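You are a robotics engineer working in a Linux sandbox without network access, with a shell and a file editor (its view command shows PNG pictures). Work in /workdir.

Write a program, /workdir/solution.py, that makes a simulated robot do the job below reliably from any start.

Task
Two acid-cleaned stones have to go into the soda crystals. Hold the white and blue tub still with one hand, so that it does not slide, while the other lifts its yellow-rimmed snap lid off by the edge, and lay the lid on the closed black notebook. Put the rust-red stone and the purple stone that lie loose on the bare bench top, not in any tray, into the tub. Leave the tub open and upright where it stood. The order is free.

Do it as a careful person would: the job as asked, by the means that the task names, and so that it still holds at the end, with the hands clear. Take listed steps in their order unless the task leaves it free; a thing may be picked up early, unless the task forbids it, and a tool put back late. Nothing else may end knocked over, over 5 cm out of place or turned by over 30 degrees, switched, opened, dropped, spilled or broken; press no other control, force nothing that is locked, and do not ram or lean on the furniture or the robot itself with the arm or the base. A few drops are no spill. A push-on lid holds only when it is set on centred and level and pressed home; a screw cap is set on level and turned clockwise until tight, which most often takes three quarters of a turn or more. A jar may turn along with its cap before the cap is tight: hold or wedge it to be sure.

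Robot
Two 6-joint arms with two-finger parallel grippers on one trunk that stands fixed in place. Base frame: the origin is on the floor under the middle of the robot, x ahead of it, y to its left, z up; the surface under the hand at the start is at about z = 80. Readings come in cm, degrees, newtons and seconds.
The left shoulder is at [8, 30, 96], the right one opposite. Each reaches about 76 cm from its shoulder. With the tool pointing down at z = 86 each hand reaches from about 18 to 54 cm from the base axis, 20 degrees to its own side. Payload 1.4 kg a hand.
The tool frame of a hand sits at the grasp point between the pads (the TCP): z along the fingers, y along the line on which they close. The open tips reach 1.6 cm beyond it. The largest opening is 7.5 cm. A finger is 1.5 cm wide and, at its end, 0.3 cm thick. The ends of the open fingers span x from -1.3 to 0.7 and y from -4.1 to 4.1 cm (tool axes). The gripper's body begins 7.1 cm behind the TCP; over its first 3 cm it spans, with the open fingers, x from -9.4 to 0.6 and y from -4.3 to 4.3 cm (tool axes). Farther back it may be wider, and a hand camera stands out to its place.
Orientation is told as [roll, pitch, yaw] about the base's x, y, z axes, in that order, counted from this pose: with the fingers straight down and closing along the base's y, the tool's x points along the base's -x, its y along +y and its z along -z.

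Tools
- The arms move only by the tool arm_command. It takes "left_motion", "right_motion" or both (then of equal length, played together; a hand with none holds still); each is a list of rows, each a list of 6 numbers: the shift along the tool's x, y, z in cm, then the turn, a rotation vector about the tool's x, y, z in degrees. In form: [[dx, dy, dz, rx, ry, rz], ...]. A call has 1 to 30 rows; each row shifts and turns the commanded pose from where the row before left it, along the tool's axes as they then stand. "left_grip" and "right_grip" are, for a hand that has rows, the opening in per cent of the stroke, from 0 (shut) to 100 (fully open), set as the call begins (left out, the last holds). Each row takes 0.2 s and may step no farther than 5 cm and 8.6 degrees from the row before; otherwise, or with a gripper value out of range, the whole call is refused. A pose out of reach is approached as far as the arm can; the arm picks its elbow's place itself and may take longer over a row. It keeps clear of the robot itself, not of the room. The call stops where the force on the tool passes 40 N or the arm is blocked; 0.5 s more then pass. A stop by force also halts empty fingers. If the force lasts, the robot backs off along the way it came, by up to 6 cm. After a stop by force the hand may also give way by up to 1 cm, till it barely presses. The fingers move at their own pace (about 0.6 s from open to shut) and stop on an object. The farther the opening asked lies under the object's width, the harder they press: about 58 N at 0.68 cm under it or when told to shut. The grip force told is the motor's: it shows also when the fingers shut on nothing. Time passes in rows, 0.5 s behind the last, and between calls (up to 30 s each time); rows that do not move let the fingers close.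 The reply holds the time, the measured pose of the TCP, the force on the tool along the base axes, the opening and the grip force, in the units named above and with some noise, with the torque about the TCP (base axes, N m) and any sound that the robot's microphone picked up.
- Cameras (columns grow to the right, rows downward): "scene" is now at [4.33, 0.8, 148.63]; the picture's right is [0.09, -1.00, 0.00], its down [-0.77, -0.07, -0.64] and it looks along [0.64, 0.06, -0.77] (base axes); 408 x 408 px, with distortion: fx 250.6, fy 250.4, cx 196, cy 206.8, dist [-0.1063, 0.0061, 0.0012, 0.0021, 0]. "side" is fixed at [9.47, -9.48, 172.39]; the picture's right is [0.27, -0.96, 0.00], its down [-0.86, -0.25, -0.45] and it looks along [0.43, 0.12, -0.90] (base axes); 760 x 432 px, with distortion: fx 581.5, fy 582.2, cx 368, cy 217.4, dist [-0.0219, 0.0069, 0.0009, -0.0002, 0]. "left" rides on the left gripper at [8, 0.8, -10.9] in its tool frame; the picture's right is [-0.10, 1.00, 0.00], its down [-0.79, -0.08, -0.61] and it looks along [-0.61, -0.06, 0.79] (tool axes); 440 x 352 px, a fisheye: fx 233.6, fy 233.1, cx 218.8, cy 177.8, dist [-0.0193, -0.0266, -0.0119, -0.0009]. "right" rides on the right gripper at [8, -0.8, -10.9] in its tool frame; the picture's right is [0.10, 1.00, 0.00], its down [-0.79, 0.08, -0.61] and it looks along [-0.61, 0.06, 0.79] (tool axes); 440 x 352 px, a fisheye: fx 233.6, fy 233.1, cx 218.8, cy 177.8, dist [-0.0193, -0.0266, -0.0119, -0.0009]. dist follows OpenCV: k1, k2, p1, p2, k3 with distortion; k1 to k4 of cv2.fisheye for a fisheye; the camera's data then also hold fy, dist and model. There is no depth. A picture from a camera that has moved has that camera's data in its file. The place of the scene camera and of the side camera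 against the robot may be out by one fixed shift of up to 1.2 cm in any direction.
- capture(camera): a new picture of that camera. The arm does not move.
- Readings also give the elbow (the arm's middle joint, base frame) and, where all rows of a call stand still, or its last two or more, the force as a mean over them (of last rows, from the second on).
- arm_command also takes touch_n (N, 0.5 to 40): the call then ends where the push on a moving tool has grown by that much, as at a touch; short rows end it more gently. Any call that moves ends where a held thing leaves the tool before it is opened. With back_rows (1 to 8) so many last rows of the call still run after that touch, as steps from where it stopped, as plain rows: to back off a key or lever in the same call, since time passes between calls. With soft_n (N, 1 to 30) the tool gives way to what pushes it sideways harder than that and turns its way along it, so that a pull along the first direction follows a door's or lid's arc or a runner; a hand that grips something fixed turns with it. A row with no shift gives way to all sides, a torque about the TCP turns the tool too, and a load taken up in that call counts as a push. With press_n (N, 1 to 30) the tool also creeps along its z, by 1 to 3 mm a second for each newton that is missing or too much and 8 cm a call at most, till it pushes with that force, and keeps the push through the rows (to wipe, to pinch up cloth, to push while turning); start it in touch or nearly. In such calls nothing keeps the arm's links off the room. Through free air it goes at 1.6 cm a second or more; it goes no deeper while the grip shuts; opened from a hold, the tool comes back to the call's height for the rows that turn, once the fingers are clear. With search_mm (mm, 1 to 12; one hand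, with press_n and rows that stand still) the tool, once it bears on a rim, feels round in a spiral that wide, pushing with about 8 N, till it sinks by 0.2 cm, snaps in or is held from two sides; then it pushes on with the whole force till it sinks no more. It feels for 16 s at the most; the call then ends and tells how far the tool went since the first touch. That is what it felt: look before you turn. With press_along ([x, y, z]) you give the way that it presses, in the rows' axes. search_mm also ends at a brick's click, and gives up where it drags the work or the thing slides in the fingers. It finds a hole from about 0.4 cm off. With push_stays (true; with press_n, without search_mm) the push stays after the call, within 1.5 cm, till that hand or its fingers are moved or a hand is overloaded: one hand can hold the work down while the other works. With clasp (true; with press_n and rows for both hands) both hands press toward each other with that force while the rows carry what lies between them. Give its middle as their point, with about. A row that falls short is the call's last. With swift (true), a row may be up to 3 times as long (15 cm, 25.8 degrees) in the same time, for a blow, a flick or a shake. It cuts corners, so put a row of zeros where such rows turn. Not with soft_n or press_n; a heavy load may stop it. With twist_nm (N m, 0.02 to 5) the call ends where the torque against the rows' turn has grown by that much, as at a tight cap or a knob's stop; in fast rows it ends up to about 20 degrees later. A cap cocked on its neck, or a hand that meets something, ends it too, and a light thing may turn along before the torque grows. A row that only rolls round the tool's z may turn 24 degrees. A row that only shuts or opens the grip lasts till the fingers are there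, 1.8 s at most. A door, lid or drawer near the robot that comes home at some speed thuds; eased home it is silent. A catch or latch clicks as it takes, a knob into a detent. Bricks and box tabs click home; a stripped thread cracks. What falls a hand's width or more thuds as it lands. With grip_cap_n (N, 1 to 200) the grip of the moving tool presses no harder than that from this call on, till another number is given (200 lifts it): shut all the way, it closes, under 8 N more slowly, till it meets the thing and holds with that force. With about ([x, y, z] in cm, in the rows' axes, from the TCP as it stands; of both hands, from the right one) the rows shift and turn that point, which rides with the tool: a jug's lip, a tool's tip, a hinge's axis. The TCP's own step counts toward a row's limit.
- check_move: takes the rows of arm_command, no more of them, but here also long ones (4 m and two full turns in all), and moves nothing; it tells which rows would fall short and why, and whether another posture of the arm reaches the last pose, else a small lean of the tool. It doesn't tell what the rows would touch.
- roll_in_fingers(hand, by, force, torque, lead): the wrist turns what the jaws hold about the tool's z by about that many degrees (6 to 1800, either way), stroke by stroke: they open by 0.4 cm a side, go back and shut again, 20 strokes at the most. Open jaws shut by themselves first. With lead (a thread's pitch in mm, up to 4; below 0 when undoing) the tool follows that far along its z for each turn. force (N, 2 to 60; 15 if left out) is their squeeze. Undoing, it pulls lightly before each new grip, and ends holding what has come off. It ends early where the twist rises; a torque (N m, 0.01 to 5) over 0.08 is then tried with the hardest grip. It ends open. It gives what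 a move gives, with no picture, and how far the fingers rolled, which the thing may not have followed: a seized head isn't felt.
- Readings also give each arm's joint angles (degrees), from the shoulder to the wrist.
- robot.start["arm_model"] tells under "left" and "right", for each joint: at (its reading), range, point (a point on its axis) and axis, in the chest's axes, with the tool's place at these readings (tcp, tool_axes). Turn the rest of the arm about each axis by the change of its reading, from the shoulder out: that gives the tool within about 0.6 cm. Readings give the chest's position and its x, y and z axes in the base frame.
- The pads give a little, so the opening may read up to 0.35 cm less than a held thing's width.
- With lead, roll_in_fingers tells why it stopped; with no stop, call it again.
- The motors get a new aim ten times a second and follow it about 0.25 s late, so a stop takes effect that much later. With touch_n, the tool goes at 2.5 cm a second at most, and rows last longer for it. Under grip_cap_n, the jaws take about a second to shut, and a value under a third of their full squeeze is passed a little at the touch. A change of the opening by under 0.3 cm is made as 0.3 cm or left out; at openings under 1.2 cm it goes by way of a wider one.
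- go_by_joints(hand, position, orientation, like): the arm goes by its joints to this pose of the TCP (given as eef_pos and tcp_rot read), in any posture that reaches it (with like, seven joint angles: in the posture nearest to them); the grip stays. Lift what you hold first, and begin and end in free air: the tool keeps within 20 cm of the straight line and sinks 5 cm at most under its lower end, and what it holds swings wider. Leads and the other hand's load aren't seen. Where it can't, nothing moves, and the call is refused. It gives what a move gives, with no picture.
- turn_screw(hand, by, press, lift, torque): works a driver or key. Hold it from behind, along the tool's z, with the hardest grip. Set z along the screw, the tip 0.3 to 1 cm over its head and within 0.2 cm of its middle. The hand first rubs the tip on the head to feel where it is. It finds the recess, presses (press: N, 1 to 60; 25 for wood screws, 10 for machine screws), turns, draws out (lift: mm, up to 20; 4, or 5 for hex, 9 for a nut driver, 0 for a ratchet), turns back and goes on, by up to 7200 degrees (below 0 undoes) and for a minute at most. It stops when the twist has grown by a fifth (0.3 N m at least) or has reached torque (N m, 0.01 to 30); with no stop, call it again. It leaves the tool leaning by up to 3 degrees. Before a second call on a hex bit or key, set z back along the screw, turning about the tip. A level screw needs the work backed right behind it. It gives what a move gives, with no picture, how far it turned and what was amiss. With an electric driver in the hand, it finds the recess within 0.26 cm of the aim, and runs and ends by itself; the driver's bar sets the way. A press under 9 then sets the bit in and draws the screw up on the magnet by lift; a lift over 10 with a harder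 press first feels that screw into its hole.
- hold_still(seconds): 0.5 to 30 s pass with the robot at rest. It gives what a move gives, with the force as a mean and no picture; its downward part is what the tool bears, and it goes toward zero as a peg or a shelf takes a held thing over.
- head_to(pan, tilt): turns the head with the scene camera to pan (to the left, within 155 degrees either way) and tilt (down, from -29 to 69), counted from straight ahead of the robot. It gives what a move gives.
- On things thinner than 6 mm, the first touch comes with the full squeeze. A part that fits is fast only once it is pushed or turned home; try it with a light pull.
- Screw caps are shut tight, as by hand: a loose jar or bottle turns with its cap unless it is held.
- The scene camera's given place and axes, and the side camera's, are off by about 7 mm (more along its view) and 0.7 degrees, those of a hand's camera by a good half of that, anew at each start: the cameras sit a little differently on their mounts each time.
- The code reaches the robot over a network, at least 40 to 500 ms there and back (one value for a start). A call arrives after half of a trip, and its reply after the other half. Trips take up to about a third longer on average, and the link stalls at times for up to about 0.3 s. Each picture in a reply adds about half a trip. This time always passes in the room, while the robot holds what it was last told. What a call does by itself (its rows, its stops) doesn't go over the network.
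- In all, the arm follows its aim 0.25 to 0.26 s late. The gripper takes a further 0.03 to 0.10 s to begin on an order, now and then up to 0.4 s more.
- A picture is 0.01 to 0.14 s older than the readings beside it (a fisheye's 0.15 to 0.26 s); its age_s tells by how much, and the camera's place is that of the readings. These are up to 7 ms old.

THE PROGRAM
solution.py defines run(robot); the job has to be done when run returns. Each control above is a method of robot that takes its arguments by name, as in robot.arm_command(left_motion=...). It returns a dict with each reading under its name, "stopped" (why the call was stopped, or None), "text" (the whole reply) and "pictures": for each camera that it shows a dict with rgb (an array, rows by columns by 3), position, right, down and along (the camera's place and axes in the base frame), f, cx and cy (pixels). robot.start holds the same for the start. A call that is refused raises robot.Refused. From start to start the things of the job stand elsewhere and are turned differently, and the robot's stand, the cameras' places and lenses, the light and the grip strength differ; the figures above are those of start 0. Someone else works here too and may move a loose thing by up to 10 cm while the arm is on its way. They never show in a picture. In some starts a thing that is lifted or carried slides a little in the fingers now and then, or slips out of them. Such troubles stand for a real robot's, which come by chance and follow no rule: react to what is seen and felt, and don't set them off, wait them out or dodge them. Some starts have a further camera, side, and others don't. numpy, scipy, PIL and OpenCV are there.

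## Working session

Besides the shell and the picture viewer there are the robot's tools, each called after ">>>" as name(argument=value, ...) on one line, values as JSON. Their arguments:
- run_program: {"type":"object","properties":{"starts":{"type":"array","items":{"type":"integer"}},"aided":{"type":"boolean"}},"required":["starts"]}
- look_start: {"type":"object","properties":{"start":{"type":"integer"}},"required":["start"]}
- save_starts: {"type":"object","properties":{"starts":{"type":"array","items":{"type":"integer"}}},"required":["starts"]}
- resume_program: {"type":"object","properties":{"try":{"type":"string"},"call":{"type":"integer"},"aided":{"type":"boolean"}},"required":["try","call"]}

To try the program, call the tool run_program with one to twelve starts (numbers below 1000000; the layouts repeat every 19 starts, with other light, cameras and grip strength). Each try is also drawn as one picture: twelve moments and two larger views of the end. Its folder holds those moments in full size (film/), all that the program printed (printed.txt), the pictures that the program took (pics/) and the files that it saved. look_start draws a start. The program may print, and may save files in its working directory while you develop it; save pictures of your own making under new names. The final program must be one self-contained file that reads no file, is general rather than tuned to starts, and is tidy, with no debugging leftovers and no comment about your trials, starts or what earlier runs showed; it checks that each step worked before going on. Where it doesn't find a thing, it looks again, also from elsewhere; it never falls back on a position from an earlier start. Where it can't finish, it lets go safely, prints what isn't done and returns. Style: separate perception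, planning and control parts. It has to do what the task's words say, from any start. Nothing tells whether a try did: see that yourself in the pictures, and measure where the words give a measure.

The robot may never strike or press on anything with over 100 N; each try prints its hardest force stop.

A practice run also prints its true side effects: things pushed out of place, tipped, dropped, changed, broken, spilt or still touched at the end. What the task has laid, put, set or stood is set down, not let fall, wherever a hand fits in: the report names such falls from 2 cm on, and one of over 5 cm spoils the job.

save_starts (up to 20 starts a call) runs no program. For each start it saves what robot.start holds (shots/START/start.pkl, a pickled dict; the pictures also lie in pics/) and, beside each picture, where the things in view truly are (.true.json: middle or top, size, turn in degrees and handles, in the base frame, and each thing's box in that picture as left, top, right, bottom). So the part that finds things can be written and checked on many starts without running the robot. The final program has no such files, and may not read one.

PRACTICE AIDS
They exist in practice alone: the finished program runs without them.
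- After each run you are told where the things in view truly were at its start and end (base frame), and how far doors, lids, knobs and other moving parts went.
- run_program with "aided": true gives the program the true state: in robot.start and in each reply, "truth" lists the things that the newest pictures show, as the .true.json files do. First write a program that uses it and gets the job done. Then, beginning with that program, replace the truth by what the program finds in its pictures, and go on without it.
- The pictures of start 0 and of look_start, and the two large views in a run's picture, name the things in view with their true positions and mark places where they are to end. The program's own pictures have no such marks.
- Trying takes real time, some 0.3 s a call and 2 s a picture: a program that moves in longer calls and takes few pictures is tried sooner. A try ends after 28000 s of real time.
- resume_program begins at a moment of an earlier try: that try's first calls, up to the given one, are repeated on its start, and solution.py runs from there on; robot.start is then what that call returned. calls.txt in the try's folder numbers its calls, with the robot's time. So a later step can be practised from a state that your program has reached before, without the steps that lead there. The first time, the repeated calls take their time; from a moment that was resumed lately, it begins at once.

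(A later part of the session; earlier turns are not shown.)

```bash
cd /workdir && ls src dev && wc -l src/* && cat src/a_geometry.py src/b_view.py src/c_bench.py
```

```text
dev:
base0.py
base1.py
build.sh
cam.py
caps.py
data.py
dbg.py
kin.py
last.sh
lib.py
log.sh
mk.sh
multi.py
sheet.py
stat.py
t1.py
t10.py
t11.py
t12.py
t13.py
t14.py
t15.py
t16.py
t17.py
t18.py
t19.py
t2.py
t20.py
t21.py
t22.py
t23.py
t24.py
t25.py
t26.py
t3.py
t4.py
t5.py
t6.py
t7.py
t8.py
t9.py
tubfit.py
x.py
xp.py

src:
a_geometry.py
b_view.py
c_bench.py
d_tub.py
f_kin.py
g_plan.py
h_control.py
j_job.py
   96 src/a_geometry.py
   49 src/b_view.py
  213 src/c_bench.py
  194 src/d_tub.py
  108 src/f_kin.py
  217 src/g_plan.py
  178 src/h_control.py
  305 src/j_job.py
 1360 total
"""Open the soda tub with two hands, lay its lid on the notebook and put the two loose stones in.

Lengths are in cm, angles in degrees and forces in N unless a name says otherwise.
"""
from collections import namedtuple
from functools import cache
from itertools import product

import cv2
import numpy as np
from scipy import ndimage
from scipy.optimize import least_squares
from scipy.spatial.transform import Rotation

# ======================================================================================
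# The things of the job, and geometry
# ======================================================================================

BENCH = 80.0
TUB_HEIGHT, TUB_FOOT_R, TUB_RIM_R = 10.7, 5.0, 5.53
STRIPE_HEIGHT = 9.5
LID_R, LID_BOTTOM, LID_TOP = 5.84, 10.23, 11.08
NOTEBOOK_HALF, NOTEBOOK_TOP = (10.5, 7.75), 1.3
STONE_HEIGHT, STONE_R = 2.8, 2.05
STONES = ("rust-red stone", "purple stone")
FULL_OPENING, RELEASE_GAP, HIGHEST_RELEASE = 7.5, 0.8, 7.3
HELD_STONE = np.array([-0.1, 0.0, 0.7])  # its middle, in tool axes
LID_AHEAD = 7.0  # from the TCP to the middle of the held lid
UP = np.array([0.0, 0.0, 1.0])

Pose = namedtuple("Pose", "p R")


class Trouble(Exception):
    """A step did not work out."""


def unit(v):
    return np.asarray(v, float) / np.linalg.norm(v)


def turn(vector):
    """Rotation matrix of a rotation vector in radians."""
    return cv2.Rodrigues(np.asarray(vector, float))[0]


def turn_vector(matrix):
    return Rotation.from_matrix(matrix).as_rotvec()


def heading(azimuth):
    a = np.radians(azimuth)
    return np.stack([np.cos(a), np.sin(a), 0 * a], -1)


def azimuth_of(v):
    return np.degrees(np.arctan2(v[1], v[0]))


def flat_distance(a, b):
    return np.linalg.norm((np.asarray(a)[..., :2] - np.asarray(b)[..., :2]), axis=-1)


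def aim(azimuth, dip, roll=0.0):
    """Tool axes with the fingers pointing along azimuth, dip below level; roll 0 has the camera below."""
    ahead, c, s = heading(azimuth), np.cos(np.radians(dip)), np.sin(np.radians(dip))
    z, x = ahead * c - UP * s, -ahead * s - UP * c
    return np.c_[x, np.cross(z, x), z] @ turn([0, 0, np.radians(roll)])


def upright(place, yaw=0.0):
    return Pose(np.array([place[0], place[1], BENCH]), turn(UP * np.radians(yaw)))


def levelled(pose):
    """The frame with the same origin and z axis, but not turned about it."""
    return Pose(pose.p, turn(np.cross(UP, pose.R[:, 2])))


def moved(pose, shift):
    return Pose(pose.p + shift, pose.R)


def within(frame, pose):
    """A pose given in the base frame, as seen from frame."""
    return Pose((pose.p - frame.p) @ frame.R, frame.R.T @ pose.R)


def placed(frame, pose):
    """A pose given in frame, as seen from the base."""
    return Pose(frame.p + frame.R @ pose.p, frame.R @ pose.R)


def wall_radius(height):
    return TUB_FOOT_R + (TUB_RIM_R - TUB_FOOT_R) * height / TUB_HEIGHT


# ======================================================================================
# Perception
# ======================================================================================

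class View:
    """A picture with the place and lens of its camera."""

    def __init__(self, picture, shift=0.0):
        self.rgb = np.asarray(picture["rgb"]).astype(np.float32)
        self.p = np.array(picture["position"], float) + shift
        self.R = Rotation.from_matrix(np.c_[picture["right"], picture["down"], picture["along"]]).as_matrix()
        self.focal = np.array([picture["f"], picture.get("fy", picture["f"])])
        self.centre = np.array([picture["cx"], picture["cy"]])
        self.dist = np.r_[picture.get("dist", []), np.zeros(5)]
        self.fisheye = picture.get("model") == "fisheye"

    def project(self, points):
        """Pixels of base-frame points; what lies outside the lens's field lands outside the picture."""
        local, k = (np.asarray(points, float) - self.p) @ self.R, self.dist
        x, y, z = local[..., 0], local[..., 1], local[..., 2]
        radius = np.hypot(x, y) + 1e-9
        angle = np.arctan2(radius, z)
        if self.fisheye:
            a2 = angle ** 2
            gain = angle * (1 + a2 * (k[0] + a2 * (k[1] + a2 * (k[2] + a2 * k[3])))) / radius
            u, v = x * gain, y * gain
        else:
            x, y = x / np.maximum(z, 1e-3), y / np.maximum(z, 1e-3)
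            r2 = np.minimum(x * x + y * y, 4.0)
            gain = 1 + r2 * (k[0] + r2 * (k[1] + r2 * k[4]))
            u = x * gain + 2 * k[2] * x * y + k[3] * (r2 + 2 * x * x)
            v = y * gain + k[2] * (r2 + 2 * y * y) + 2 * k[3] * x * y
        pixels = np.stack([u, v], -1) * self.focal + self.centre
        return np.where((angle < 1.0)[..., None], pixels, -99.0)

    def sees(self, pixels, border=3):
        size = np.array(self.rgb.shape[1::-1])
        return ((pixels > border) & (pixels < size - 1 - border)).all(-1)


def sample(image, pixels):
    """Values of image at an array of (column, row) pairs; zero outside."""
    pixels = np.asarray(pixels, np.float32)
    flat = pixels.reshape(-1, 2)
    flat = np.vstack([flat, np.zeros((-len(flat) % 512, 2), np.float32)]).reshape(-1, 512, 2)
    values = cv2.remap(image, flat[..., 0], flat[..., 1], cv2.INTER_LINEAR, borderMode=cv2.BORDER_CONSTANT)
    return values.reshape((-1,) + image.shape[2:])[:pixels.size // 2].reshape(pixels.shape[:-1] + image.shape[2:])


def hull_mask(view, points, grow=0):
    """The pixels that the convex body spanned by points covers."""
    mask = np.zeros(view.rgb.shape[:2], np.uint8)
    pixels = view.project(points)
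    pixels = pixels[pixels[:, 0] != -99.0]
    if len(pixels) >= 3:
        hull = cv2.convexHull(np.round(pixels).astype(np.int32))
        cv2.fillConvexPoly(mask, hull, 1)
        cv2.polylines(mask, [hull], True, 1, 2 * grow + 1)
    return mask > 0


def circle(radius, height=0.0, count=36):
    return radius * heading(np.linspace(0, 360, count, endpoint=False)) + UP * height


def finger_mask(view, tool, opening, load=None):
    """The pixels of a hand's camera that its own gripper covers, and the load spanned by points in tool axes."""
    parts = [[(x, y, z) for x in (-9.4, 0.8) for y in (-5.5, 0, 5.5) for z in (-6.3, -8)]]
    for side in (-1, 1):
        outline = [(0.7, 0.35, 1.6), (-0.9, 0.35, 1.6), (0.7, 2.5, -5.0), (-6.3, 0.5, -4.0), (-9.0, 0.5, -6.3), (0.7, 2.5, -6.5)]
        parts.append([(x, side * (opening / 2 + y), z) for x, thick, z in outline for y in (0, thick)])
    if load is not None:
        parts.append(load)
    return np.any([hull_mask(view, tool.p + np.array(part) @ tool.R.T, 3) for part in parts], axis=0)


def tub_mask(view, foot, grow=0.0):
    return hull_mask(view, foot + np.vstack([circle(TUB_FOOT_R + grow), circle(LID_R + grow, LID_TOP)]), 1)


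def camera_error(view, tool, opening):
    """How far a hand's camera sits from where it is said to, in tool axes, from its two fingertips."""
    tips = tool.p + np.array([(0.5, side * (opening / 2 + 0.15), 1.6) for side in (-1, 1)]) @ tool.R.T
    zoom, reach, found = 4, 24, []
    offsets = np.arange(-reach, reach, 1 / zoom)
    window = np.stack(np.meshgrid(offsets, offsets), -1)
    for expected in view.project(tips):
        grey = cv2.GaussianBlur(sample(view.rgb, expected + window).mean(-1), (0, 0), 0.5 * zoom)
        dark, light = np.percentile(grey, 2), np.median(grey[:reach])
        labels, _ = ndimage.label(grey < (dark + light) / 2)
        bottom = labels[-1][labels[-1] > 0]
        if light - dark < 40 or not len(bottom):
            return None
        rows, columns = np.nonzero(labels == np.bincount(bottom).argmax())
        if rows.min() == 0:
            return None
        found.append(expected + [offsets[columns[rows < rows.min() + 2 * zoom]].mean(), offsets[rows.min()]])
    fit = least_squares(lambda error: (view.project(tips - tool.R @ error) - found).ravel(), np.zeros(3), diff_step=1e-3)
    return fit.x if np.linalg.norm(fit.x) < 1.6 and abs(fit.fun).max() < 2.5 else None


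class TopView:
    """A picture laid onto a level plane; rows run along x, columns along y and so along the wood's grain."""

    def __init__(self, view, height, middle, reach, cell, hidden=None):
        x, y = (np.arange(m - r, m + r, cell) for m, r in zip(middle, reach))
        self.cell, self.eye = cell, view.p
        self.points = np.stack(np.meshgrid(x, y, [height], indexing="ij"), -1)[:, :, 0]
        pixels = view.project(self.points)
        self.valid = view.sees(pixels)
        if hidden is not None:
            self.valid &= sample(hidden.astype(np.float32), pixels) < 0.1
        self.rgb = sample(cv2.GaussianBlur(view.rgb, (0, 0), 0.6), pixels)
        logs = np.log(cv2.GaussianBlur(self.rgb, (0, 0), 1.3) + 4)
        self.light, self.green, self.blue = logs.mean(-1), logs[..., 1] - logs[..., 0], logs[..., 2] - logs[..., 1]
        reddish = self.valid & (self.green < -0.25)
        self.wood_light = np.median(self.light[reddish]) if reddish.any() else 4.0
        pale = self.light > self.wood_light + 0.85
        self.foreign = self.valid & (pale | (self.green > -0.12) | (self.green > self.blue + 0.05))
        self.wood = self.valid & ~self.foreign

    def mean_within(self, values, outer, inner=-1.0):
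        """At each cell, the mean of values over a disc or a ring round it."""
        steps = np.arange(-int(outer / self.cell), int(outer / self.cell) + 1) * self.cell
        distance = np.hypot(*np.meshgrid(steps, steps))
        kernel = ((distance <= outer) & (distance > inner)).astype(np.float32)
        return cv2.filter2D(values.astype(np.float32), -1, kernel / kernel.sum(), borderType=cv2.BORDER_CONSTANT)

    def peak(self, score):
        index = np.unravel_index(score.argmax(), score.shape)
        return self.points[index], score[index]

    def beside(self, values, usable, side):
        """At each cell, the median of the usable values a stone's width to one side; NaN where there are too few."""
        pad = int(7.5 / self.cell)
        values = np.pad(np.where(usable[..., None], values, np.inf), ((0, 0), (pad, pad), (0, 0)), constant_values=np.inf)
        starts = pad + side * (np.linspace(2.8, 7.4, 11) / self.cell).astype(int)
        ranked = np.sort([values[:, start:start + usable.shape[1]] for start in starts], axis=0)
        count = np.isfinite(ranked).sum(0)
        return np.where(count >= 4, np.take_along_axis(ranked, count[None] // 2, 0)[0], np.nan)

    def off_grain(self, usable):
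        """How far each cell stands out from the wood on both its sides, in units of the wood's own scatter."""
        tone, distances = np.stack([self.light, self.green, self.blue], -1), []
        for side in (-1, 1):
            rest = tone - self.beside(tone, usable, side)
            usual = usable & np.isfinite(rest[..., 0])
            distance = np.full(usable.shape, np.nan)
            for _ in range(3):
                if usual.sum() < 200:
                    break
                scatter = np.cov(rest[usual].T) + np.diag([0.04, 0.007, 0.007]) ** 2
                colour = np.einsum("ijk,kl,ijl->ij", rest[..., 1:], np.linalg.inv(scatter[1:, 1:]), rest[..., 1:])
                distance = np.sqrt(colour + np.maximum(rest[..., 0], 0) ** 2 / scatter[0, 0])
                usual &= (distance < 3) & (rest[..., 0] > -0.2)
            distances.append(distance)
        return np.nan_to_num(np.fmin(*distances))


def work_area(view, height, hidden=None):
    return TopView(view, height, (55, 10), (28, 50), 0.25, hidden)


def find_lid(view, height):
    """The middle of the lid, lying level with its top at height; None if it isn't seen."""
    top = work_area(view, height)
    yellow = (top.blue < -0.45) & (top.green > -0.35) & (top.light > top.wood_light + 0.3)
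    pale = (top.light > top.wood_light + 0.6) & (abs(top.blue) < 0.25)
    middle, score = top.peak(top.mean_within(yellow, 5.8, 5.1) * top.mean_within(pale, 3.5))
    return middle if score > 0.35 else None


def find_notebook(view, hidden, lid):
    """The frame of the black notebook, roughly, which the loose lid may partly cover; None if it isn't seen."""
    top = work_area(view, BENCH + NOTEBOOK_TOP, hidden)
    black = top.valid & (top.green > -0.2) & (abs(top.blue) < 0.17) & (top.light < top.wood_light + 0.75)
    if lid is not None:
        black = np.where(flat_distance(top.points, lid) < LID_R + 0.8, 0.8, black)
    best, reach = (None, 0.6), int(16 / top.cell)
    offsets = np.stack(np.meshgrid(*[np.arange(-reach, reach + 1) * top.cell] * 2, indexing="ij"), -1)
    for yaw in range(0, 180, 6):
        beyond = (abs(offsets @ heading(np.array([yaw, yaw + 90]))[:, :2].T) - NOTEBOOK_HALF).max(-1)
        cover, margin = beyond < 0, (beyond > 0) & (beyond < 2)
        kernel = (cover / cover.sum() - margin / margin.sum()).astype(np.float32)
        place, score = top.peak(cv2.filter2D(black.astype(np.float32), -1, kernel, borderType=cv2.BORDER_CONSTANT))
        best = max(best, (upright(place, yaw), score), key=lambda item: item[1])
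    return best[0]


Sighting = namedtuple("Sighting", "kind place score")


def stone_kind(top, place):
    """Which of the two stones lies at place; None if neither.

    Hues are taken against the wood's round it, which neither shade nor sheen changes."""
    distance = flat_distance(top.points, place)
    core, ring = top.valid & (distance < 1.8), top.wood & (distance > 3) & (distance < 6)
    if not ring.any():
        return None
    rgb = cv2.GaussianBlur(top.rgb, (0, 0), 0.3 / top.cell)
    wood, grey = np.median(rgb[ring], 0), rgb.mean(-1) + 4
    red = unit(wood - wood.mean())
    yellow, saturation = rgb @ unit(np.cross([1, 1, 1], red)) / grey, rgb @ red / grey
    low, middle, high = np.percentile(yellow[core], (15, 50, 85))
    saturation = np.median(saturation[core]) / np.median(saturation[ring])
    if not 1.15 < np.percentile(grey[core], 95) / wood.mean() < 2.7:
        return None
    if low < (-0.055 if saturation > 0.12 else -0.1) and high > -0.17 and saturation < 0.62:
        return "purple stone"
    if middle > 0.02 and high > max(0.035, np.percentile(yellow[ring], 90)) and 0.55 < saturation < 1.35:
        return "rust-red stone"
    return None


def stone_middle(top, place, weight):
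    """The middle of a stone from the near end of its patch; its clean top can look like the wood."""
    away = unit((place - top.eye) * [1, 1, 0])
    slope = flat_distance(place, top.eye) / (top.eye[2] - place[2])
    along = (top.points[weight > 0.5] - place) @ away
    #D LAST.setdefault('patch',[]).append((place,weight,np.percentile(along,[1,99]),np.hypot(STONE_R, slope * STONE_HEIGHT / 2)))
    return place + away * (np.percentile(along, 2) + 1.12 * np.hypot(STONE_R, slope * STONE_HEIGHT / 2))


def find_stones(top):
    """Things of a stone's size that lie on the bare bench, the clearest first."""
    labels, _ = ndimage.label(top.mean_within(top.foreign, 0.5) > 0.85)
    large = np.bincount(labels.ravel())[labels] * top.cell ** 2 > 22
    other = (labels > 0) & (large | (top.light > top.wood_light + 1.0))
    usable = top.valid & (top.mean_within(other, 1.2) < 0.01)
    stony = np.clip((top.off_grain(usable) - 2.2) / 2.5, 0, 1) * usable
    score = top.mean_within(stony, 1.5) - 1.5 * top.mean_within(stony, 4.2, 3.2)
    bare = top.mean_within(top.wood, 5.5, 3.0) / np.maximum(top.mean_within(top.valid, 5.5, 3.0), 0.3)
    score *= np.clip((bare - 0.45) / 0.25, 0, 1)
    patches, _ = ndimage.label(ndimage.binary_opening(stony > 0.5, iterations=int(0.5 / top.cell)))
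    sightings = []
    for _ in range(8):
        place, value = top.peak(score)
        if value < 0.55:
            break
        score[flat_distance(top.points, place) < 3.8] = 0
        votes = np.bincount(patches[flat_distance(top.points, place) < 1.5], minlength=2)
        patch = stony * (patches == 1 + votes[1:].argmax())
        weight = patch * (flat_distance(top.points, place) < 3.2)
        if weight.sum() * top.cell ** 2 < 7:
            continue
        for _ in range(3):
            place = np.tensordot(weight, top.points, 2) / weight.sum()
            weight = patch * (flat_distance(top.points, place) < 3.2)
        sightings.append(Sighting(stone_kind(top, place), stone_middle(top, place, weight), value))
    return sightings


def find_clutter(top):
    """Upright cylinders (x, y, radius, height) round all that stands on the bench; what is large is taken as tall."""
    front = top.points[np.argmax(top.wood.sum(1) > 0.5 * top.valid.sum(1)), 0, 0]
    solid = ndimage.binary_opening(top.mean_within(top.foreign & (top.points[..., 0] > front + 1.5), 0.8) > 0.5, iterations=2)
    labels, _ = ndimage.label(solid)
    height = np.where(np.bincount(labels.ravel())[labels] * top.cell ** 2 > 120, 8.5, 3.0)
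    cylinders = np.dstack([top.points[..., :2], np.full(solid.shape, 0.5), height])
    return cylinders[::4, ::4][solid[::4, ::4]]
```

```bash
cd /workdir && cat src/d_tub.py src/f_kin.py
```

```text
Edges = namedtuple("Edges", "points along outward tone thin")
Fit = namedtuple("Fit", "pose share")
YELLOW, RED, BRIGHT, DARK, GREY = range(5)


def tub_edges(eye, state):
    """The edges of the "shut", "ajar" or "open" tub that are seen from eye, all in the tub's frame."""
    radial = circle(1.0, count=72)
    distance, parts = np.hypot(*eye[:2]), []

    def add(points, along, outward, tone, seen, thin=False, under_lid=False):
        if under_lid and state != "open" and eye[2] > LID_BOTTOM:
            share = (LID_BOTTOM - 0.25 - points[:, 2:]) / (eye[2] - points[:, 2:])
            seen = seen & (flat_distance(points + (eye - points) * share, np.zeros(2)) > LID_R)
        vectors = [np.broadcast_to(v, points.shape)[seen] for v in (points, along, outward)]
        parts.append(vectors + [np.full(seen.sum(), tone), np.full(seen.sum(), thin)])

    def ring(radius, height, outward, tone, facing=(-9, 9), **options):
        cosine = (radial @ eye - radius) / distance
        add(radial * radius + UP * height, np.cross(UP, radial), outward, tone,
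            (cosine > facing[0]) & (cosine < facing[1]), **options)

    if state == "shut":
        ring(LID_R, LID_BOTTOM, -UP, YELLOW, (0.15, 9))
        if eye[2] > LID_TOP:
            ring(LID_R - 0.04, LID_TOP, radial, YELLOW, (-9, 0))
        else:
            ring(LID_R - 0.04, LID_TOP, UP, YELLOW, (0.15, 9))
        if eye[2] - LID_TOP > 0.3 * distance:
            ring(4.88, 10.92, -radial, YELLOW)
            ring(4.26, 10.92, radial, RED)
    if state == "open":
        ring(TUB_RIM_R, TUB_HEIGHT, radial, BRIGHT, (-9, 0))
        ring(TUB_RIM_R - 0.08, TUB_HEIGHT, radial, DARK, (0.15, 9), thin=True)
    ring(wall_radius(STRIPE_HEIGHT), STRIPE_HEIGHT, UP, RED, (0.2, 9), thin=True, under_lid=True)
    ring(TUB_FOOT_R, 0.0, -UP, BRIGHT, (0.2, 9), under_lid=True)
    if wall_radius(eye[2]) < 0.9 * distance:
        heights = np.linspace(1, 8.5, 12)[:, None]
        for side in (-1, 1):
            out = heading(azimuth_of(eye) + side * np.degrees(np.arccos(wall_radius(eye[2]) / distance)))
            add(out * wall_radius(heights) + UP * heights, UP + 0.05 * out, out, BRIGHT, np.ones(12, bool), under_lid=True)
    return Edges(*(np.concatenate(column) for column in zip(*parts)))


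def notebook_edges(eye):
    """The notebook's outline as seen from eye, in its own frame."""
    points, along, outward = [], [], []
    for index, out in enumerate(heading(np.arange(0, 360, 90))):
        half, length = NOTEBOOK_HALF[index % 2], NOTEBOOK_HALF[1 - index % 2]
        for step in np.arange(1 - length, length - 0.9, 0.6):
            points.append(out * half + np.cross(UP, out) * step + UP * NOTEBOOK_TOP * (eye @ out < half))
            along.append(np.cross(UP, out))
            outward.append(out)
    return Edges(np.array(points), np.array(along), np.array(outward), np.full(len(points), GREY), np.zeros(len(points), bool))


class EdgeFinder:
    """Finds the pose of an upright thing by fitting its edges to one picture."""

    def __init__(self, view, model, hidden=None):
        self.view, self.model = view, model
        red, green, blue = np.moveaxis(view.rgb, -1, 0)
        self.tones = [green - blue, red.copy(), blue.copy(), -green, blue - red]
        self.hidden = np.zeros(red.shape, np.float32) if hidden is None else hidden.astype(np.float32)

    def edges(self, pose):
        """The edges in view, and for each point its pixel and the directions along and across the edge there."""
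        edges = self.model((self.view.p - pose.p) @ pose.R)
        at, ahead, outside = (self.view.project(pose.p + (edges.points + 0.05 * step) @ pose.R.T)
                              for step in (0, edges.along, edges.outward))
        along = (ahead - at) / (np.linalg.norm(ahead - at, axis=1, keepdims=True) + 1e-9)
        across = along[:, ::-1] * [-1, 1]
        return edges, at, along, across * np.sign(((outside - at) * across).sum(1, keepdims=True))

    def shown(self, pixels, border=3):
        return self.view.sees(pixels, border) & (sample(self.hidden, pixels) < 0.1)

    def guesses(self, near, reach, heights):
        """Near itself, and the shifts of it within reach whose outline matches best."""
        edges, _, _, across = self.edges(near)
        width = 0.4 * self.view.focal[0] / np.linalg.norm(near.p - self.view.p)
        steps = np.arange(-reach, reach + 0.1, 0.6)
        places = near.p + np.stack(np.meshgrid(steps, steps, heights), -1).reshape(-1, 3)
        score = np.zeros(len(places))
        for tone in (YELLOW, BRIGHT, GREY):
            chosen = np.flatnonzero(edges.tone == tone)[::2]
            if len(chosen):
                image = cv2.GaussianBlur(self.tones[tone], (0, 0), 0.7 * width)
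                pixels = self.view.project(places[:, None] + edges.points[chosen] @ near.R.T)
                inner, outer = (sample(image, pixels + side * width * across[chosen]) for side in (-1, 1))
                score += (np.clip(inner - outer, -20, 40) * self.shown(pixels, width + 2)).sum(1)
        yield near
        for _ in range(4):
            place = places[score.argmax()]
            score[np.linalg.norm(places - place, axis=1) < 2.5] = -np.inf
            yield Pose(place, near.R)

    def match(self, pose, width):
        """Model points, the edge pixels found within width of them, their normals, and how many were sought."""
        edges, at, along, across = self.edges(pose)
        steps = np.arange(-width - 2, width + 2.1, 0.5)
        lines = at[:, None] + steps[:, None] * across[:, None]
        profile = np.zeros(lines.shape[:2])
        for tone in set(edges.tone):
            mine = edges.tone == tone
            profile[mine] = np.mean([sample(self.tones[tone], lines[mine] + side * along[mine, None]) for side in (-1, 0, 1)], 0)
        before, middle, after = profile[:, :-8], profile[:, 4:-4], profile[:, 8:]
        groove = np.where(np.minimum(before, after) > middle, (before + after) / 2, np.minimum(before, after)) - middle
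        strength = np.where(edges.thin[:, None], groove, profile[:, 2:-6] - profile[:, 6:-2])
        best = np.clip(strength.argmax(1), 1, strength.shape[1] - 2)
        a, b, c = (strength[np.arange(len(best)), best + k] for k in (-1, 0, 1))
        offset = steps[best + 4] + 0.5 * np.clip(0.5 * (a - c) / np.minimum(a - 2 * b + c, -1e-6), -1, 1)
        found = at + offset[:, None] * across
        good = self.shown(at) & self.shown(found) & (b > 7) & (b >= a) & (b >= c)
        return edges.points[good], found[good], across[good], max(self.shown(at).sum(), 0.6 * len(at))

    def fit(self, guess, free):
        """The pose next to guess, and the share of edges that agree; the first free ones of 3 shifts and 3 turns vary."""
        def changed(change):
            change = np.r_[change, np.zeros(6 - free)]
            return Pose(guess.p + change[:3], turn(change[3:]) @ guess.R)

        def misses(change):
            pose = changed(change)
            return np.r_[((self.view.project(pose.p + points @ pose.R.T) - found) * across).sum(1), 5 * pose.R[:2, 2]]

        change = np.zeros(free)
        for width in (8, 5, 3, 2, 2):
            points, found, across, sought = self.match(changed(change), width)
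            if len(points) < 15:
                return Fit(guess, 0.0)
            change = least_squares(misses, change, loss="cauchy", f_scale=max(0.5, width / 4), max_nfev=25).x
        pose = changed(change)
        return Fit(pose, (abs(misses(change)[:-2]) < 1).sum() / sought * (pose.R[2, 2] > np.cos(np.radians(10))))

    def search(self, near, reach, free=5):
        """The best fit within reach of near. A middling one is tried again from poses round it."""
        guesses = self.guesses(near, reach, [-2.0, 0.0, 2.0] if free > 2 else [0.0])
        best = max((self.fit(guess, free) for guess in guesses), key=lambda fit: fit.share)
        for change in np.vstack([np.eye(3), -np.eye(3)]) if free > 3 else []:
            if best.share < 0.9:
                R = turn(0.06 * change * [1, 1, 0]) @ best.pose.R
                guess = Pose(best.pose.p + 9 * (best.pose.R - R)[:, 2] + change * UP, R)
                best = max(best, self.fit(guess, free), key=lambda fit: fit.share)
        return best


def find_tub(view, state, near, reach, hidden=None, free=5):
    """The tub's frame, within reach of the pose near; None if it isn't seen."""
    fit = EdgeFinder(view, lambda eye: tub_edges(eye, state), hidden).search(near, reach, free)
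    #D LAST['share']=fit.share
    return fit.pose if fit.share > (0.5 if view.fisheye else 0.4) else None


def fit_notebook(view, near, reach, hidden):
    """The notebook's frame, within reach of the pose near; None if it isn't seen."""
    fit = EdgeFinder(view, notebook_edges, hidden).search(near, reach, 6)
    #D LAST['share']=fit.share
    return fit.pose if fit.share > 0.45 else None


Scene = namedtuple("Scene", "foot covered lid notebook stones clutter")


def find_standing_tub(view, last_foot):
    """The tub's foot, and whether the lid lies on it."""
    lid = find_lid(view, BENCH + LID_TOP)
    tub = None if lid is None else find_tub(view, "shut", upright(lid), 1.2, free=2)
    if tub is not None:
        return tub.p, True
    tub = None if last_foot is None else find_tub(view, "open", upright(last_foot), 12, free=2)
    if tub is None:
        raise Trouble("the tub isn't seen")
    return tub.p, False


def read_scene(view, last_foot):
    """All that the head camera tells about the bench; lid is the loose lid's middle, or None."""
    foot, covered = find_standing_tub(view, last_foot)
    hidden = tub_mask(view, foot, 0.2)
    lid = None if covered else find_lid(view, BENCH + NOTEBOOK_TOP + LID_TOP - LID_BOTTOM)
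    notebook = find_notebook(view, hidden, lid)
    if notebook is None:
        raise Trouble("the notebook isn't seen")
    corners = np.array(list(product((-1, 1), (-1, 1), (0, 1)))) * np.r_[np.add(NOTEBOOK_HALF, 1), 2.5]
    hidden = hidden | hull_mask(view, notebook.p + corners @ notebook.R.T)
    top = work_area(view, BENCH + STONE_HEIGHT / 2, hidden)
    return Scene(foot, covered, lid, notebook, find_stones(top), find_clutter(top))


def lid_on_notebook(scene):
    return scene.lid is not None and (abs((scene.lid - scene.notebook.p) @ scene.notebook.R)[:2] < np.subtract(NOTEBOOK_HALF, 4)).all()

# ======================================================================================
# Planning
# ======================================================================================

class Kinematics:
    """One arm's chain of six joints."""

    STIFFNESS = np.array([80.0, 80.0, 80.0, 10.0, 10.0, 10.0])  # N m per radian

    def __init__(self, model, chest):
        self.used = [i for i, axis in enumerate(model["axis"]) if np.linalg.norm(axis) > 0.5]
        self.zero = np.array(model["at"])[self.used]
        self.limits = np.array(model["range"])[self.used]
        self.points = np.array(model["point"])[self.used] + chest
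        self.axes = np.array([unit(model["axis"][i]) for i in self.used])
        self.tool = Pose(np.array(model["tcp"]) + chest,
                         Rotation.from_matrix(np.array(model["tool_axes"]).T).as_matrix())

    def chain(self, q):
        """The tool's pose, and a point and the axis of each joint."""
        R, shift, points, axes = np.eye(3), np.zeros(3), [], []
        for point, axis, angle in zip(self.points, self.axes, np.radians(q - self.zero)):
            points.append(R @ point + shift)
            axes.append(R @ axis)
            R = R @ turn(axis * angle)
            shift = points[-1] - R @ point
        return Pose(R @ self.tool.p + shift, R @ self.tool.R), np.array(points), np.array(axes)

    def forward(self, q):
        return self.chain(q)[0]

    def refine(self, goal, q, margin):
        """Joint angles next to q that come closest to goal, and the remaining error."""
        error = np.inf
        for _ in range(40):
            pose, points, axes = self.chain(q)
            miss = np.r_[goal.p - pose.p, 20 * turn_vector(goal.R @ pose.R.T)]
            last, error = error, np.linalg.norm(miss)
            if error < 0.02 or abs(last - error) < 0.002:
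                break
            jacobian = np.vstack([np.cross(axes, pose.p - points).T, 20 * axes.T])
            step = np.degrees(np.linalg.solve(jacobian.T @ jacobian + np.eye(6), jacobian.T @ miss))
            q = np.clip(q + step * min(1, 20 / abs(step).max()), self.limits[:, 0] + margin, self.limits[:, 1] - margin)
        return q, error

    def solve(self, goal, near=None, margin=3.0):
        """Joint angles that reach goal, or None."""
        guesses = [] if near is None else [near]
        for guess in guesses + [np.array([0.0, 30, 100, 0, 90, 0])]:
            q, error = self.refine(goal, guess, margin)
            if error < 0.1:
                return q
        return None

    def loaded(self, q, force, ahead):
        """The joint aim with which the soft arm, held at q, presses with force along a line through the TCP plus ahead."""
        pose, points, axes = self.chain(q)
        return q + np.degrees(np.cross(axes, (pose.p + ahead - points) / 100) @ force / self.STIFFNESS)

    def reaches(self, poses):
        q = None
        for pose in poses:
            q = self.solve(pose, q)
            if q is None:
                return False
        return True

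    def can_press(self, pose, force, ahead):
        """Whether the aim for that press lies within the joints' ranges and leaves the elbow bent."""
        q = self.solve(pose)
        aimed = None if q is None else self.loaded(q, force, ahead)
        return q is not None and (aimed > self.limits[:, 0]).all() and (aimed < self.limits[:, 1]).all() and aimed[2] > 42

    def bearing(self, place):
        return azimuth_of(place - self.points[0])


def rows_between(start, end, count):
    """Rows for arm_command that lead straight from start to end."""
    twist = turn_vector(start.R.T @ end.R)
    step = (end.p - start.p) / count
    return [[float(a) for a in np.r_[step @ start.R @ turn(twist * i / count), np.degrees(twist) / count]]
            for i in range(count)]


def straight_rows(start, end, pace):
    angle = np.degrees(np.linalg.norm(turn_vector(start.R.T @ end.R)))
    return rows_between(start, end, int(max(np.linalg.norm(end.p - start.p) / pace, angle / (2 * pace))) + 1)


def joint_rows(kinematics, start, end, count):
    """Rows that follow the straight line between two sets of joint angles."""
    poses = [kinematics.forward(q) for q in np.linspace(start, end, count + 1)]
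    return [rows_between(a, b, 1)[0] for a, b in zip(poses, poses[1:])]


def paced_joint_rows(kinematics, start, end, pace):
    fine = np.array(joint_rows(kinematics, start, end, 12))
    longest = max(np.linalg.norm(fine[:, :3], axis=1).max(), np.linalg.norm(fine[:, 3:], axis=1).max() / 2)
    return joint_rows(kinematics, start, end, int(12 * longest / pace) + 1)


def ready_pose(side, roll=0.0):
    """Raised, out of the head camera's way, with the fingers standing against the far wall."""
    sign = 1 if side == "left" else -1
    return Pose(np.array([47.0, 36.0 * sign, 114.0]), aim(8 * sign, 15, roll))
```

```bash
cd /workdir && cat src/g_plan.py
```

```text
def hand_points(opening):
    """Points on the gripper and its camera, in tool axes."""
    points = []
    for side in (-1, 1):
        for z in (1.6, 0.8, 0.0, -1.0, -2.0, -3.0, -3.6, -4.2, -4.8, -5.5):
            for x, thick in zip(np.linspace(0.7, z - 2.4, 4), np.linspace(np.interp(z, (-5.3, -1.2, 1.6), (2.2, 0.6, 0.3)), 0.4, 4)):
                points.append((x, side * (opening / 2 + thick), z))
    points += [(x, y, z) for x in (-9.4, -6, -3, 0.6) for y in (-4.5, 0, 4.5) for z in (-6.5, -10, -14)]
    points += [(x, y, z) for x in (3.5, 6.5, 9.6) for y in (-2, 2) for z in (-9.3, -12.5)]
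    return np.array(points)


def clearance(pose, opening, cylinders):
    """The least distance between the hand and upright cylinders (x, y, radius, height)."""
    cylinders = cylinders[flat_distance(cylinders, pose.p) < 25]
    points = (pose.p + hand_points(opening) @ pose.R.T)[:, None]
    beside = flat_distance(points, cylinders) - cylinders[:, 2]
    above = points[..., 2] - BENCH - cylinders[:, 3]
    inside = np.minimum(np.maximum(beside, above), 0)
    return (np.hypot(np.maximum(beside, 0), np.maximum(above, 0)) + inside).min(initial=99.0)


def cylinder(place, radius, height):
    return np.array([[place[0], place[1], radius, height]])


def shifted(cylinders, by):
    return cylinders + np.r_[by[:2], 0, 0]


# Poses at the tub are given in its own frame: the origin under its middle, z along its axis.
# Phi is the azimuth of a place on its wall.

def brace_pose(azimuth, gap=0.0, dip=24.0):
    """The open fingers as a V round the wall, just clear of the lid's skirt."""
    height = LID_BOTTOM - 0.1 - 0.6 * np.tan(np.radians(45 + dip))
    distance = np.sqrt(wall_radius(height) ** 2 - (FULL_OPENING / 2) ** 2) + 0.34 + gap
    R = aim(azimuth, dip)
    return Pose(UP * height - heading(azimuth) * distance - R @ [-0.9, 0, 1.6], R)


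def brace_lookout(azimuth):
    return Pose(UP * 17 - heading(azimuth) * 15, aim(azimuth, 40))


def thumb_tip(pose, opening):
    """The corner of the lower fingertip that bears on the wall."""
    return pose.p + pose.R @ [0.7, -np.sign(pose.R[2, 1]) * (opening / 2 + 0.3), 1.6]


def thumb_pose(phi, slant, dip, gap=0.0, height=8.8):
    """The shut fingers, one above the other, with a corner at the wall under the skirt.

    They are rolled so that the upper one, as they open, rises just clear of the wall into the skirt."""
    rolled = [aim(phi - 180 + slant, dip, roll) for roll in np.arange(-120, -60, 0.5)]
    R = min(rolled, key=lambda R: abs(np.sign(R[2, 1]) * R[:, 1] @ heading(phi) - np.sin(np.radians(7.0))))
    return Pose(heading(phi) * (wall_radius(height) + gap) + UP * height - thumb_tip(Pose(np.zeros(3), R), 0.0), R)


def thumb_lookout(thumb):
    azimuth = thumb.phi - 180 + thumb.slant
    return Pose(UP * 17 - heading(azimuth - 10) * 14, aim(azimuth, 24, -90))


def pinch_pose(phi, dip, radius, height):
    """The fingers, one above the other, with the middle between their tips at radius and height."""
    R = aim(phi - 175, dip, -90)
    return Pose(heading(phi) * radius + UP * height - 1.6 * R[:, 2], R)


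Thumb = namedtuple("Thumb", "phi slant dip")
Pinch = namedtuple("Pinch", "phi dip")
OpeningPlan = namedtuple("OpeningPlan", "brace thumb pinch")


def plan_opening(left, right, left_foot, right_foot, clutter):
    """From where the right hand braces the tub, and where the left one pries and then pinches the lid.

    Each arm has its own reading of the tub's foot; the clutter is given from the foot."""
    def fits(pose, opening, more):
        return (clearance(moved(pose, BENCH * UP), opening, clutter) > 1.0
                and left.reaches([moved(other, left_foot) for other in [pose] + more]))

    @cache
    def pries(thumb):
        pose = thumb_pose(*thumb)
        return (fits(pose, 2.0, [thumb_pose(*thumb, 3.0), thumb_lookout(thumb)])
                and left.can_press(moved(pose, left_foot), -24 * heading(thumb.phi), np.zeros(3)))

    @cache
    def pinches(pinch):
        return fits(pinch_pose(*pinch, 5.5, 11), 2.6, [pinch_pose(*pinch, 9, 11), pinch_pose(*pinch, 9, 16)])

    @cache
    def braces(azimuth, phi):
        return (right.reaches([moved(pose, right_foot) for pose in (brace_pose(azimuth, 4), brace_lookout(azimuth))])
                and right.can_press(moved(brace_pose(azimuth), right_foot), 24 * heading(phi), 5.7 * heading(azimuth)))

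    for slack, slant, dip, phi in product((12, 20, 32), (30, 45, 55), (8, 12, 16, 20), (92, 84, 100, 76, 68)):
        brace = next((azimuth for azimuth in range(phi, phi - slack - 1, -4) if braces(azimuth, phi)), None)
        if brace is not None and pries(Thumb(phi, slant, dip)):
            options = (Pinch(phi + more, pinch_dip) for pinch_dip in (8, 12, 16, 20) for more in (16, 8, 24, 0, 32, 40))
            pinch = next(filter(pinches, options), None)
            if pinch:
                return OpeningPlan(brace, Thumb(phi, slant, dip), pinch)
    raise Trouble("the tub stands where the two hands can't take it between them")


def lay_pose(azimuth, height):
    """In the notebook's levelled frame: the TCP at height over the cover, the lid sloping down from it over the middle."""
    return Pose(UP * (NOTEBOOK_TOP + height) - LID_AHEAD * np.cos(np.radians(30)) * heading(azimuth), aim(azimuth, 30, -90))


def plan_lay(left, notebook, clutter):
    """The azimuth from which the left hand lays the lid down with most room."""
    def merit(azimuth):
        return min(clearance(moved(lay_pose(azimuth, 2), notebook.p), 2.4, clutter), 3) - abs(azimuth + 45) / 60

    for azimuth in sorted(range(-75, 16, 15), key=merit, reverse=True):
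        if left.reaches([moved(lay_pose(azimuth, height), notebook.p) for height in (2, 8, 18)]):
            return azimuth
    raise Trouble("the notebook lies out of the left hand's reach")


def grasp_pose(stone, R):
    """The open fingers round a stone with this middle, their tips just above the bench."""
    tcp = stone - R @ HELD_STONE
    tcp[2] = stone[2] - STONE_HEIGHT / 2 + 0.1 - (R @ [0.7, 0, 1.6])[2]
    return Pose(tcp, R)


def lookout(place, R, height, back):
    """Above and short of a place; the higher, the flatter the hand has to be held."""
    azimuth, dip = azimuth_of(R[:, 2]), np.degrees(np.arcsin(-R[2, 2]))
    return Pose(place + UP * height - heading(azimuth) * back, aim(azimuth, min(dip, 55) if height > 10 else dip))


def stone_lookouts(stone, R):
    return [lookout(stone, R, 15, 6), lookout(stone, R, 7, 3)]


Grasp = namedtuple("Grasp", "merit R opening")


def plan_grasp(arm, stone, obstacles, tried=()):
    """How to take a stone with most room for the hand, unlike the tool axes tried; None if it is out of reach."""
    options = []
    for dip, offset, opening in product((68, 60, 52, 46, 41, 37), range(-70, 71, 10), (FULL_OPENING, 6.5)):
        R = aim(arm.bearing(stone) + offset, dip)
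        grasp = grasp_pose(stone, R)
        path = [grasp, moved(grasp, 3 * UP), stone_lookouts(stone, R)[1]]
        room = min(clearance(pose, opening, obstacles) for pose in path)
        cost = (68 - dip) / 16 + max(44 - dip, 0) / 5 + abs(offset) / 70 + (FULL_OPENING - opening)
        cost += 2 * sum(np.linalg.norm(turn_vector(R.T @ other)) < 0.4 for other in tried)
        options.append(Grasp(2 * min(room, 2.5) + 5 * min(room - 0.5, 0) - cost, R, opening))
    for option in sorted(options, key=lambda option: -option.merit):
        beyond = grasp_pose(stone + 1.3 * unit(stone - arm.points[0]) - 1.5 * UP, option.R)
        if arm.reaches([beyond, moved(beyond, 5 * UP)] + stone_lookouts(stone, option.R)):
            return option
    return None


Release = namedtuple("Release", "height pose")


def tub_lookout(R):
    return lookout(np.zeros(3), R, 17.5, 8)


def plan_release(arm, foot, opening, lowest):
    """Where in the tub to let go of a stone: as low as the wall allows. None if the arm can't get inside."""
    azimuth = arm.bearing(foot)
    spots = np.array([heading(azimuth) * ahead + UP * height
                      for height in np.arange(lowest, TUB_HEIGHT - STONE_HEIGHT / 2, 0.1) for ahead in np.arange(-1, 1.7, 0.2)])
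    options = []
    for dip in (72, 66, 61, 56, 52, 48, 44, 40, 35):
        R = aim(azimuth, dip)
        points = spots[:, None] + (hand_points(opening + RELEASE_GAP) - HELD_STONE) @ R.T
        radius, above = np.hypot(points[..., 0], points[..., 1]), np.maximum(points[..., 2] - TUB_HEIGHT, 0)
        inside = np.maximum(wall_radius(points[..., 2] - above) - 0.15 - radius, 0)
        room = np.hypot(above, np.where(radius < 8, inside, radius - 8)).min(1)
        if room.max() > 0.5:
            spot = spots[np.where(room > 0.5, spots[:, 2] - room, np.inf).argmin()]
            options.append(Release(spot[2], Pose(spot - R @ HELD_STONE, R)))
    for option in sorted(options, key=lambda option: option.height):
        beyond = moved(option.pose, foot + heading(azimuth))
        if arm.reaches([beyond, over_rim(beyond, foot), moved(tub_lookout(beyond.R), foot)]):
            return option
    return None


def over_rim(pose, foot=np.zeros(3)):
    return Pose(np.r_[pose.p[:2], foot[2] + TUB_HEIGHT + 3.6], pose.R)


def search_lookouts(arms, foot):
    """Pairs of an arm and a pose from which its camera sees a part of the bench, first the part behind the tub."""
    for spot in [foot + 13 * heading(azimuth_of(foot))] + [np.array([x, y, BENCH]) for y in (-12, 12, 36, -36) for x in (44, 62)]:
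        for arm in sorted(arms, key=lambda arm: flat_distance(spot, arm.kinematics.points[0])):
            pose = lookout(spot, aim(arm.kinematics.bearing(spot), 50), 20, 4)
            if arm.kinematics.reaches([pose]):
                yield arm, spot, pose
                break


def plan_handover(giver, taker, near, obstacles):
    """A free place on the bench at which one arm can leave a stone for the other, and the giver's axes there."""
    places = [np.array([x, y, near[2]]) for x in range(44, 62, 3) for y in range(-21, 25, 3)]
    for free in (12, 8):
        for place in sorted(places, key=lambda place: flat_distance(place, near) + flat_distance(place, taker.points[0]) * 1.5):
            if (flat_distance(obstacles, place) - obstacles[:, 2]).min() > free:
                plans = [plan_grasp(arm, place, obstacles) for arm in (giver, taker)]
                if all(plans) and min(plan.merit for plan in plans) > 3:
                    return place, plans[0].R
    raise Trouble("there is no free place that both hands reach")
```

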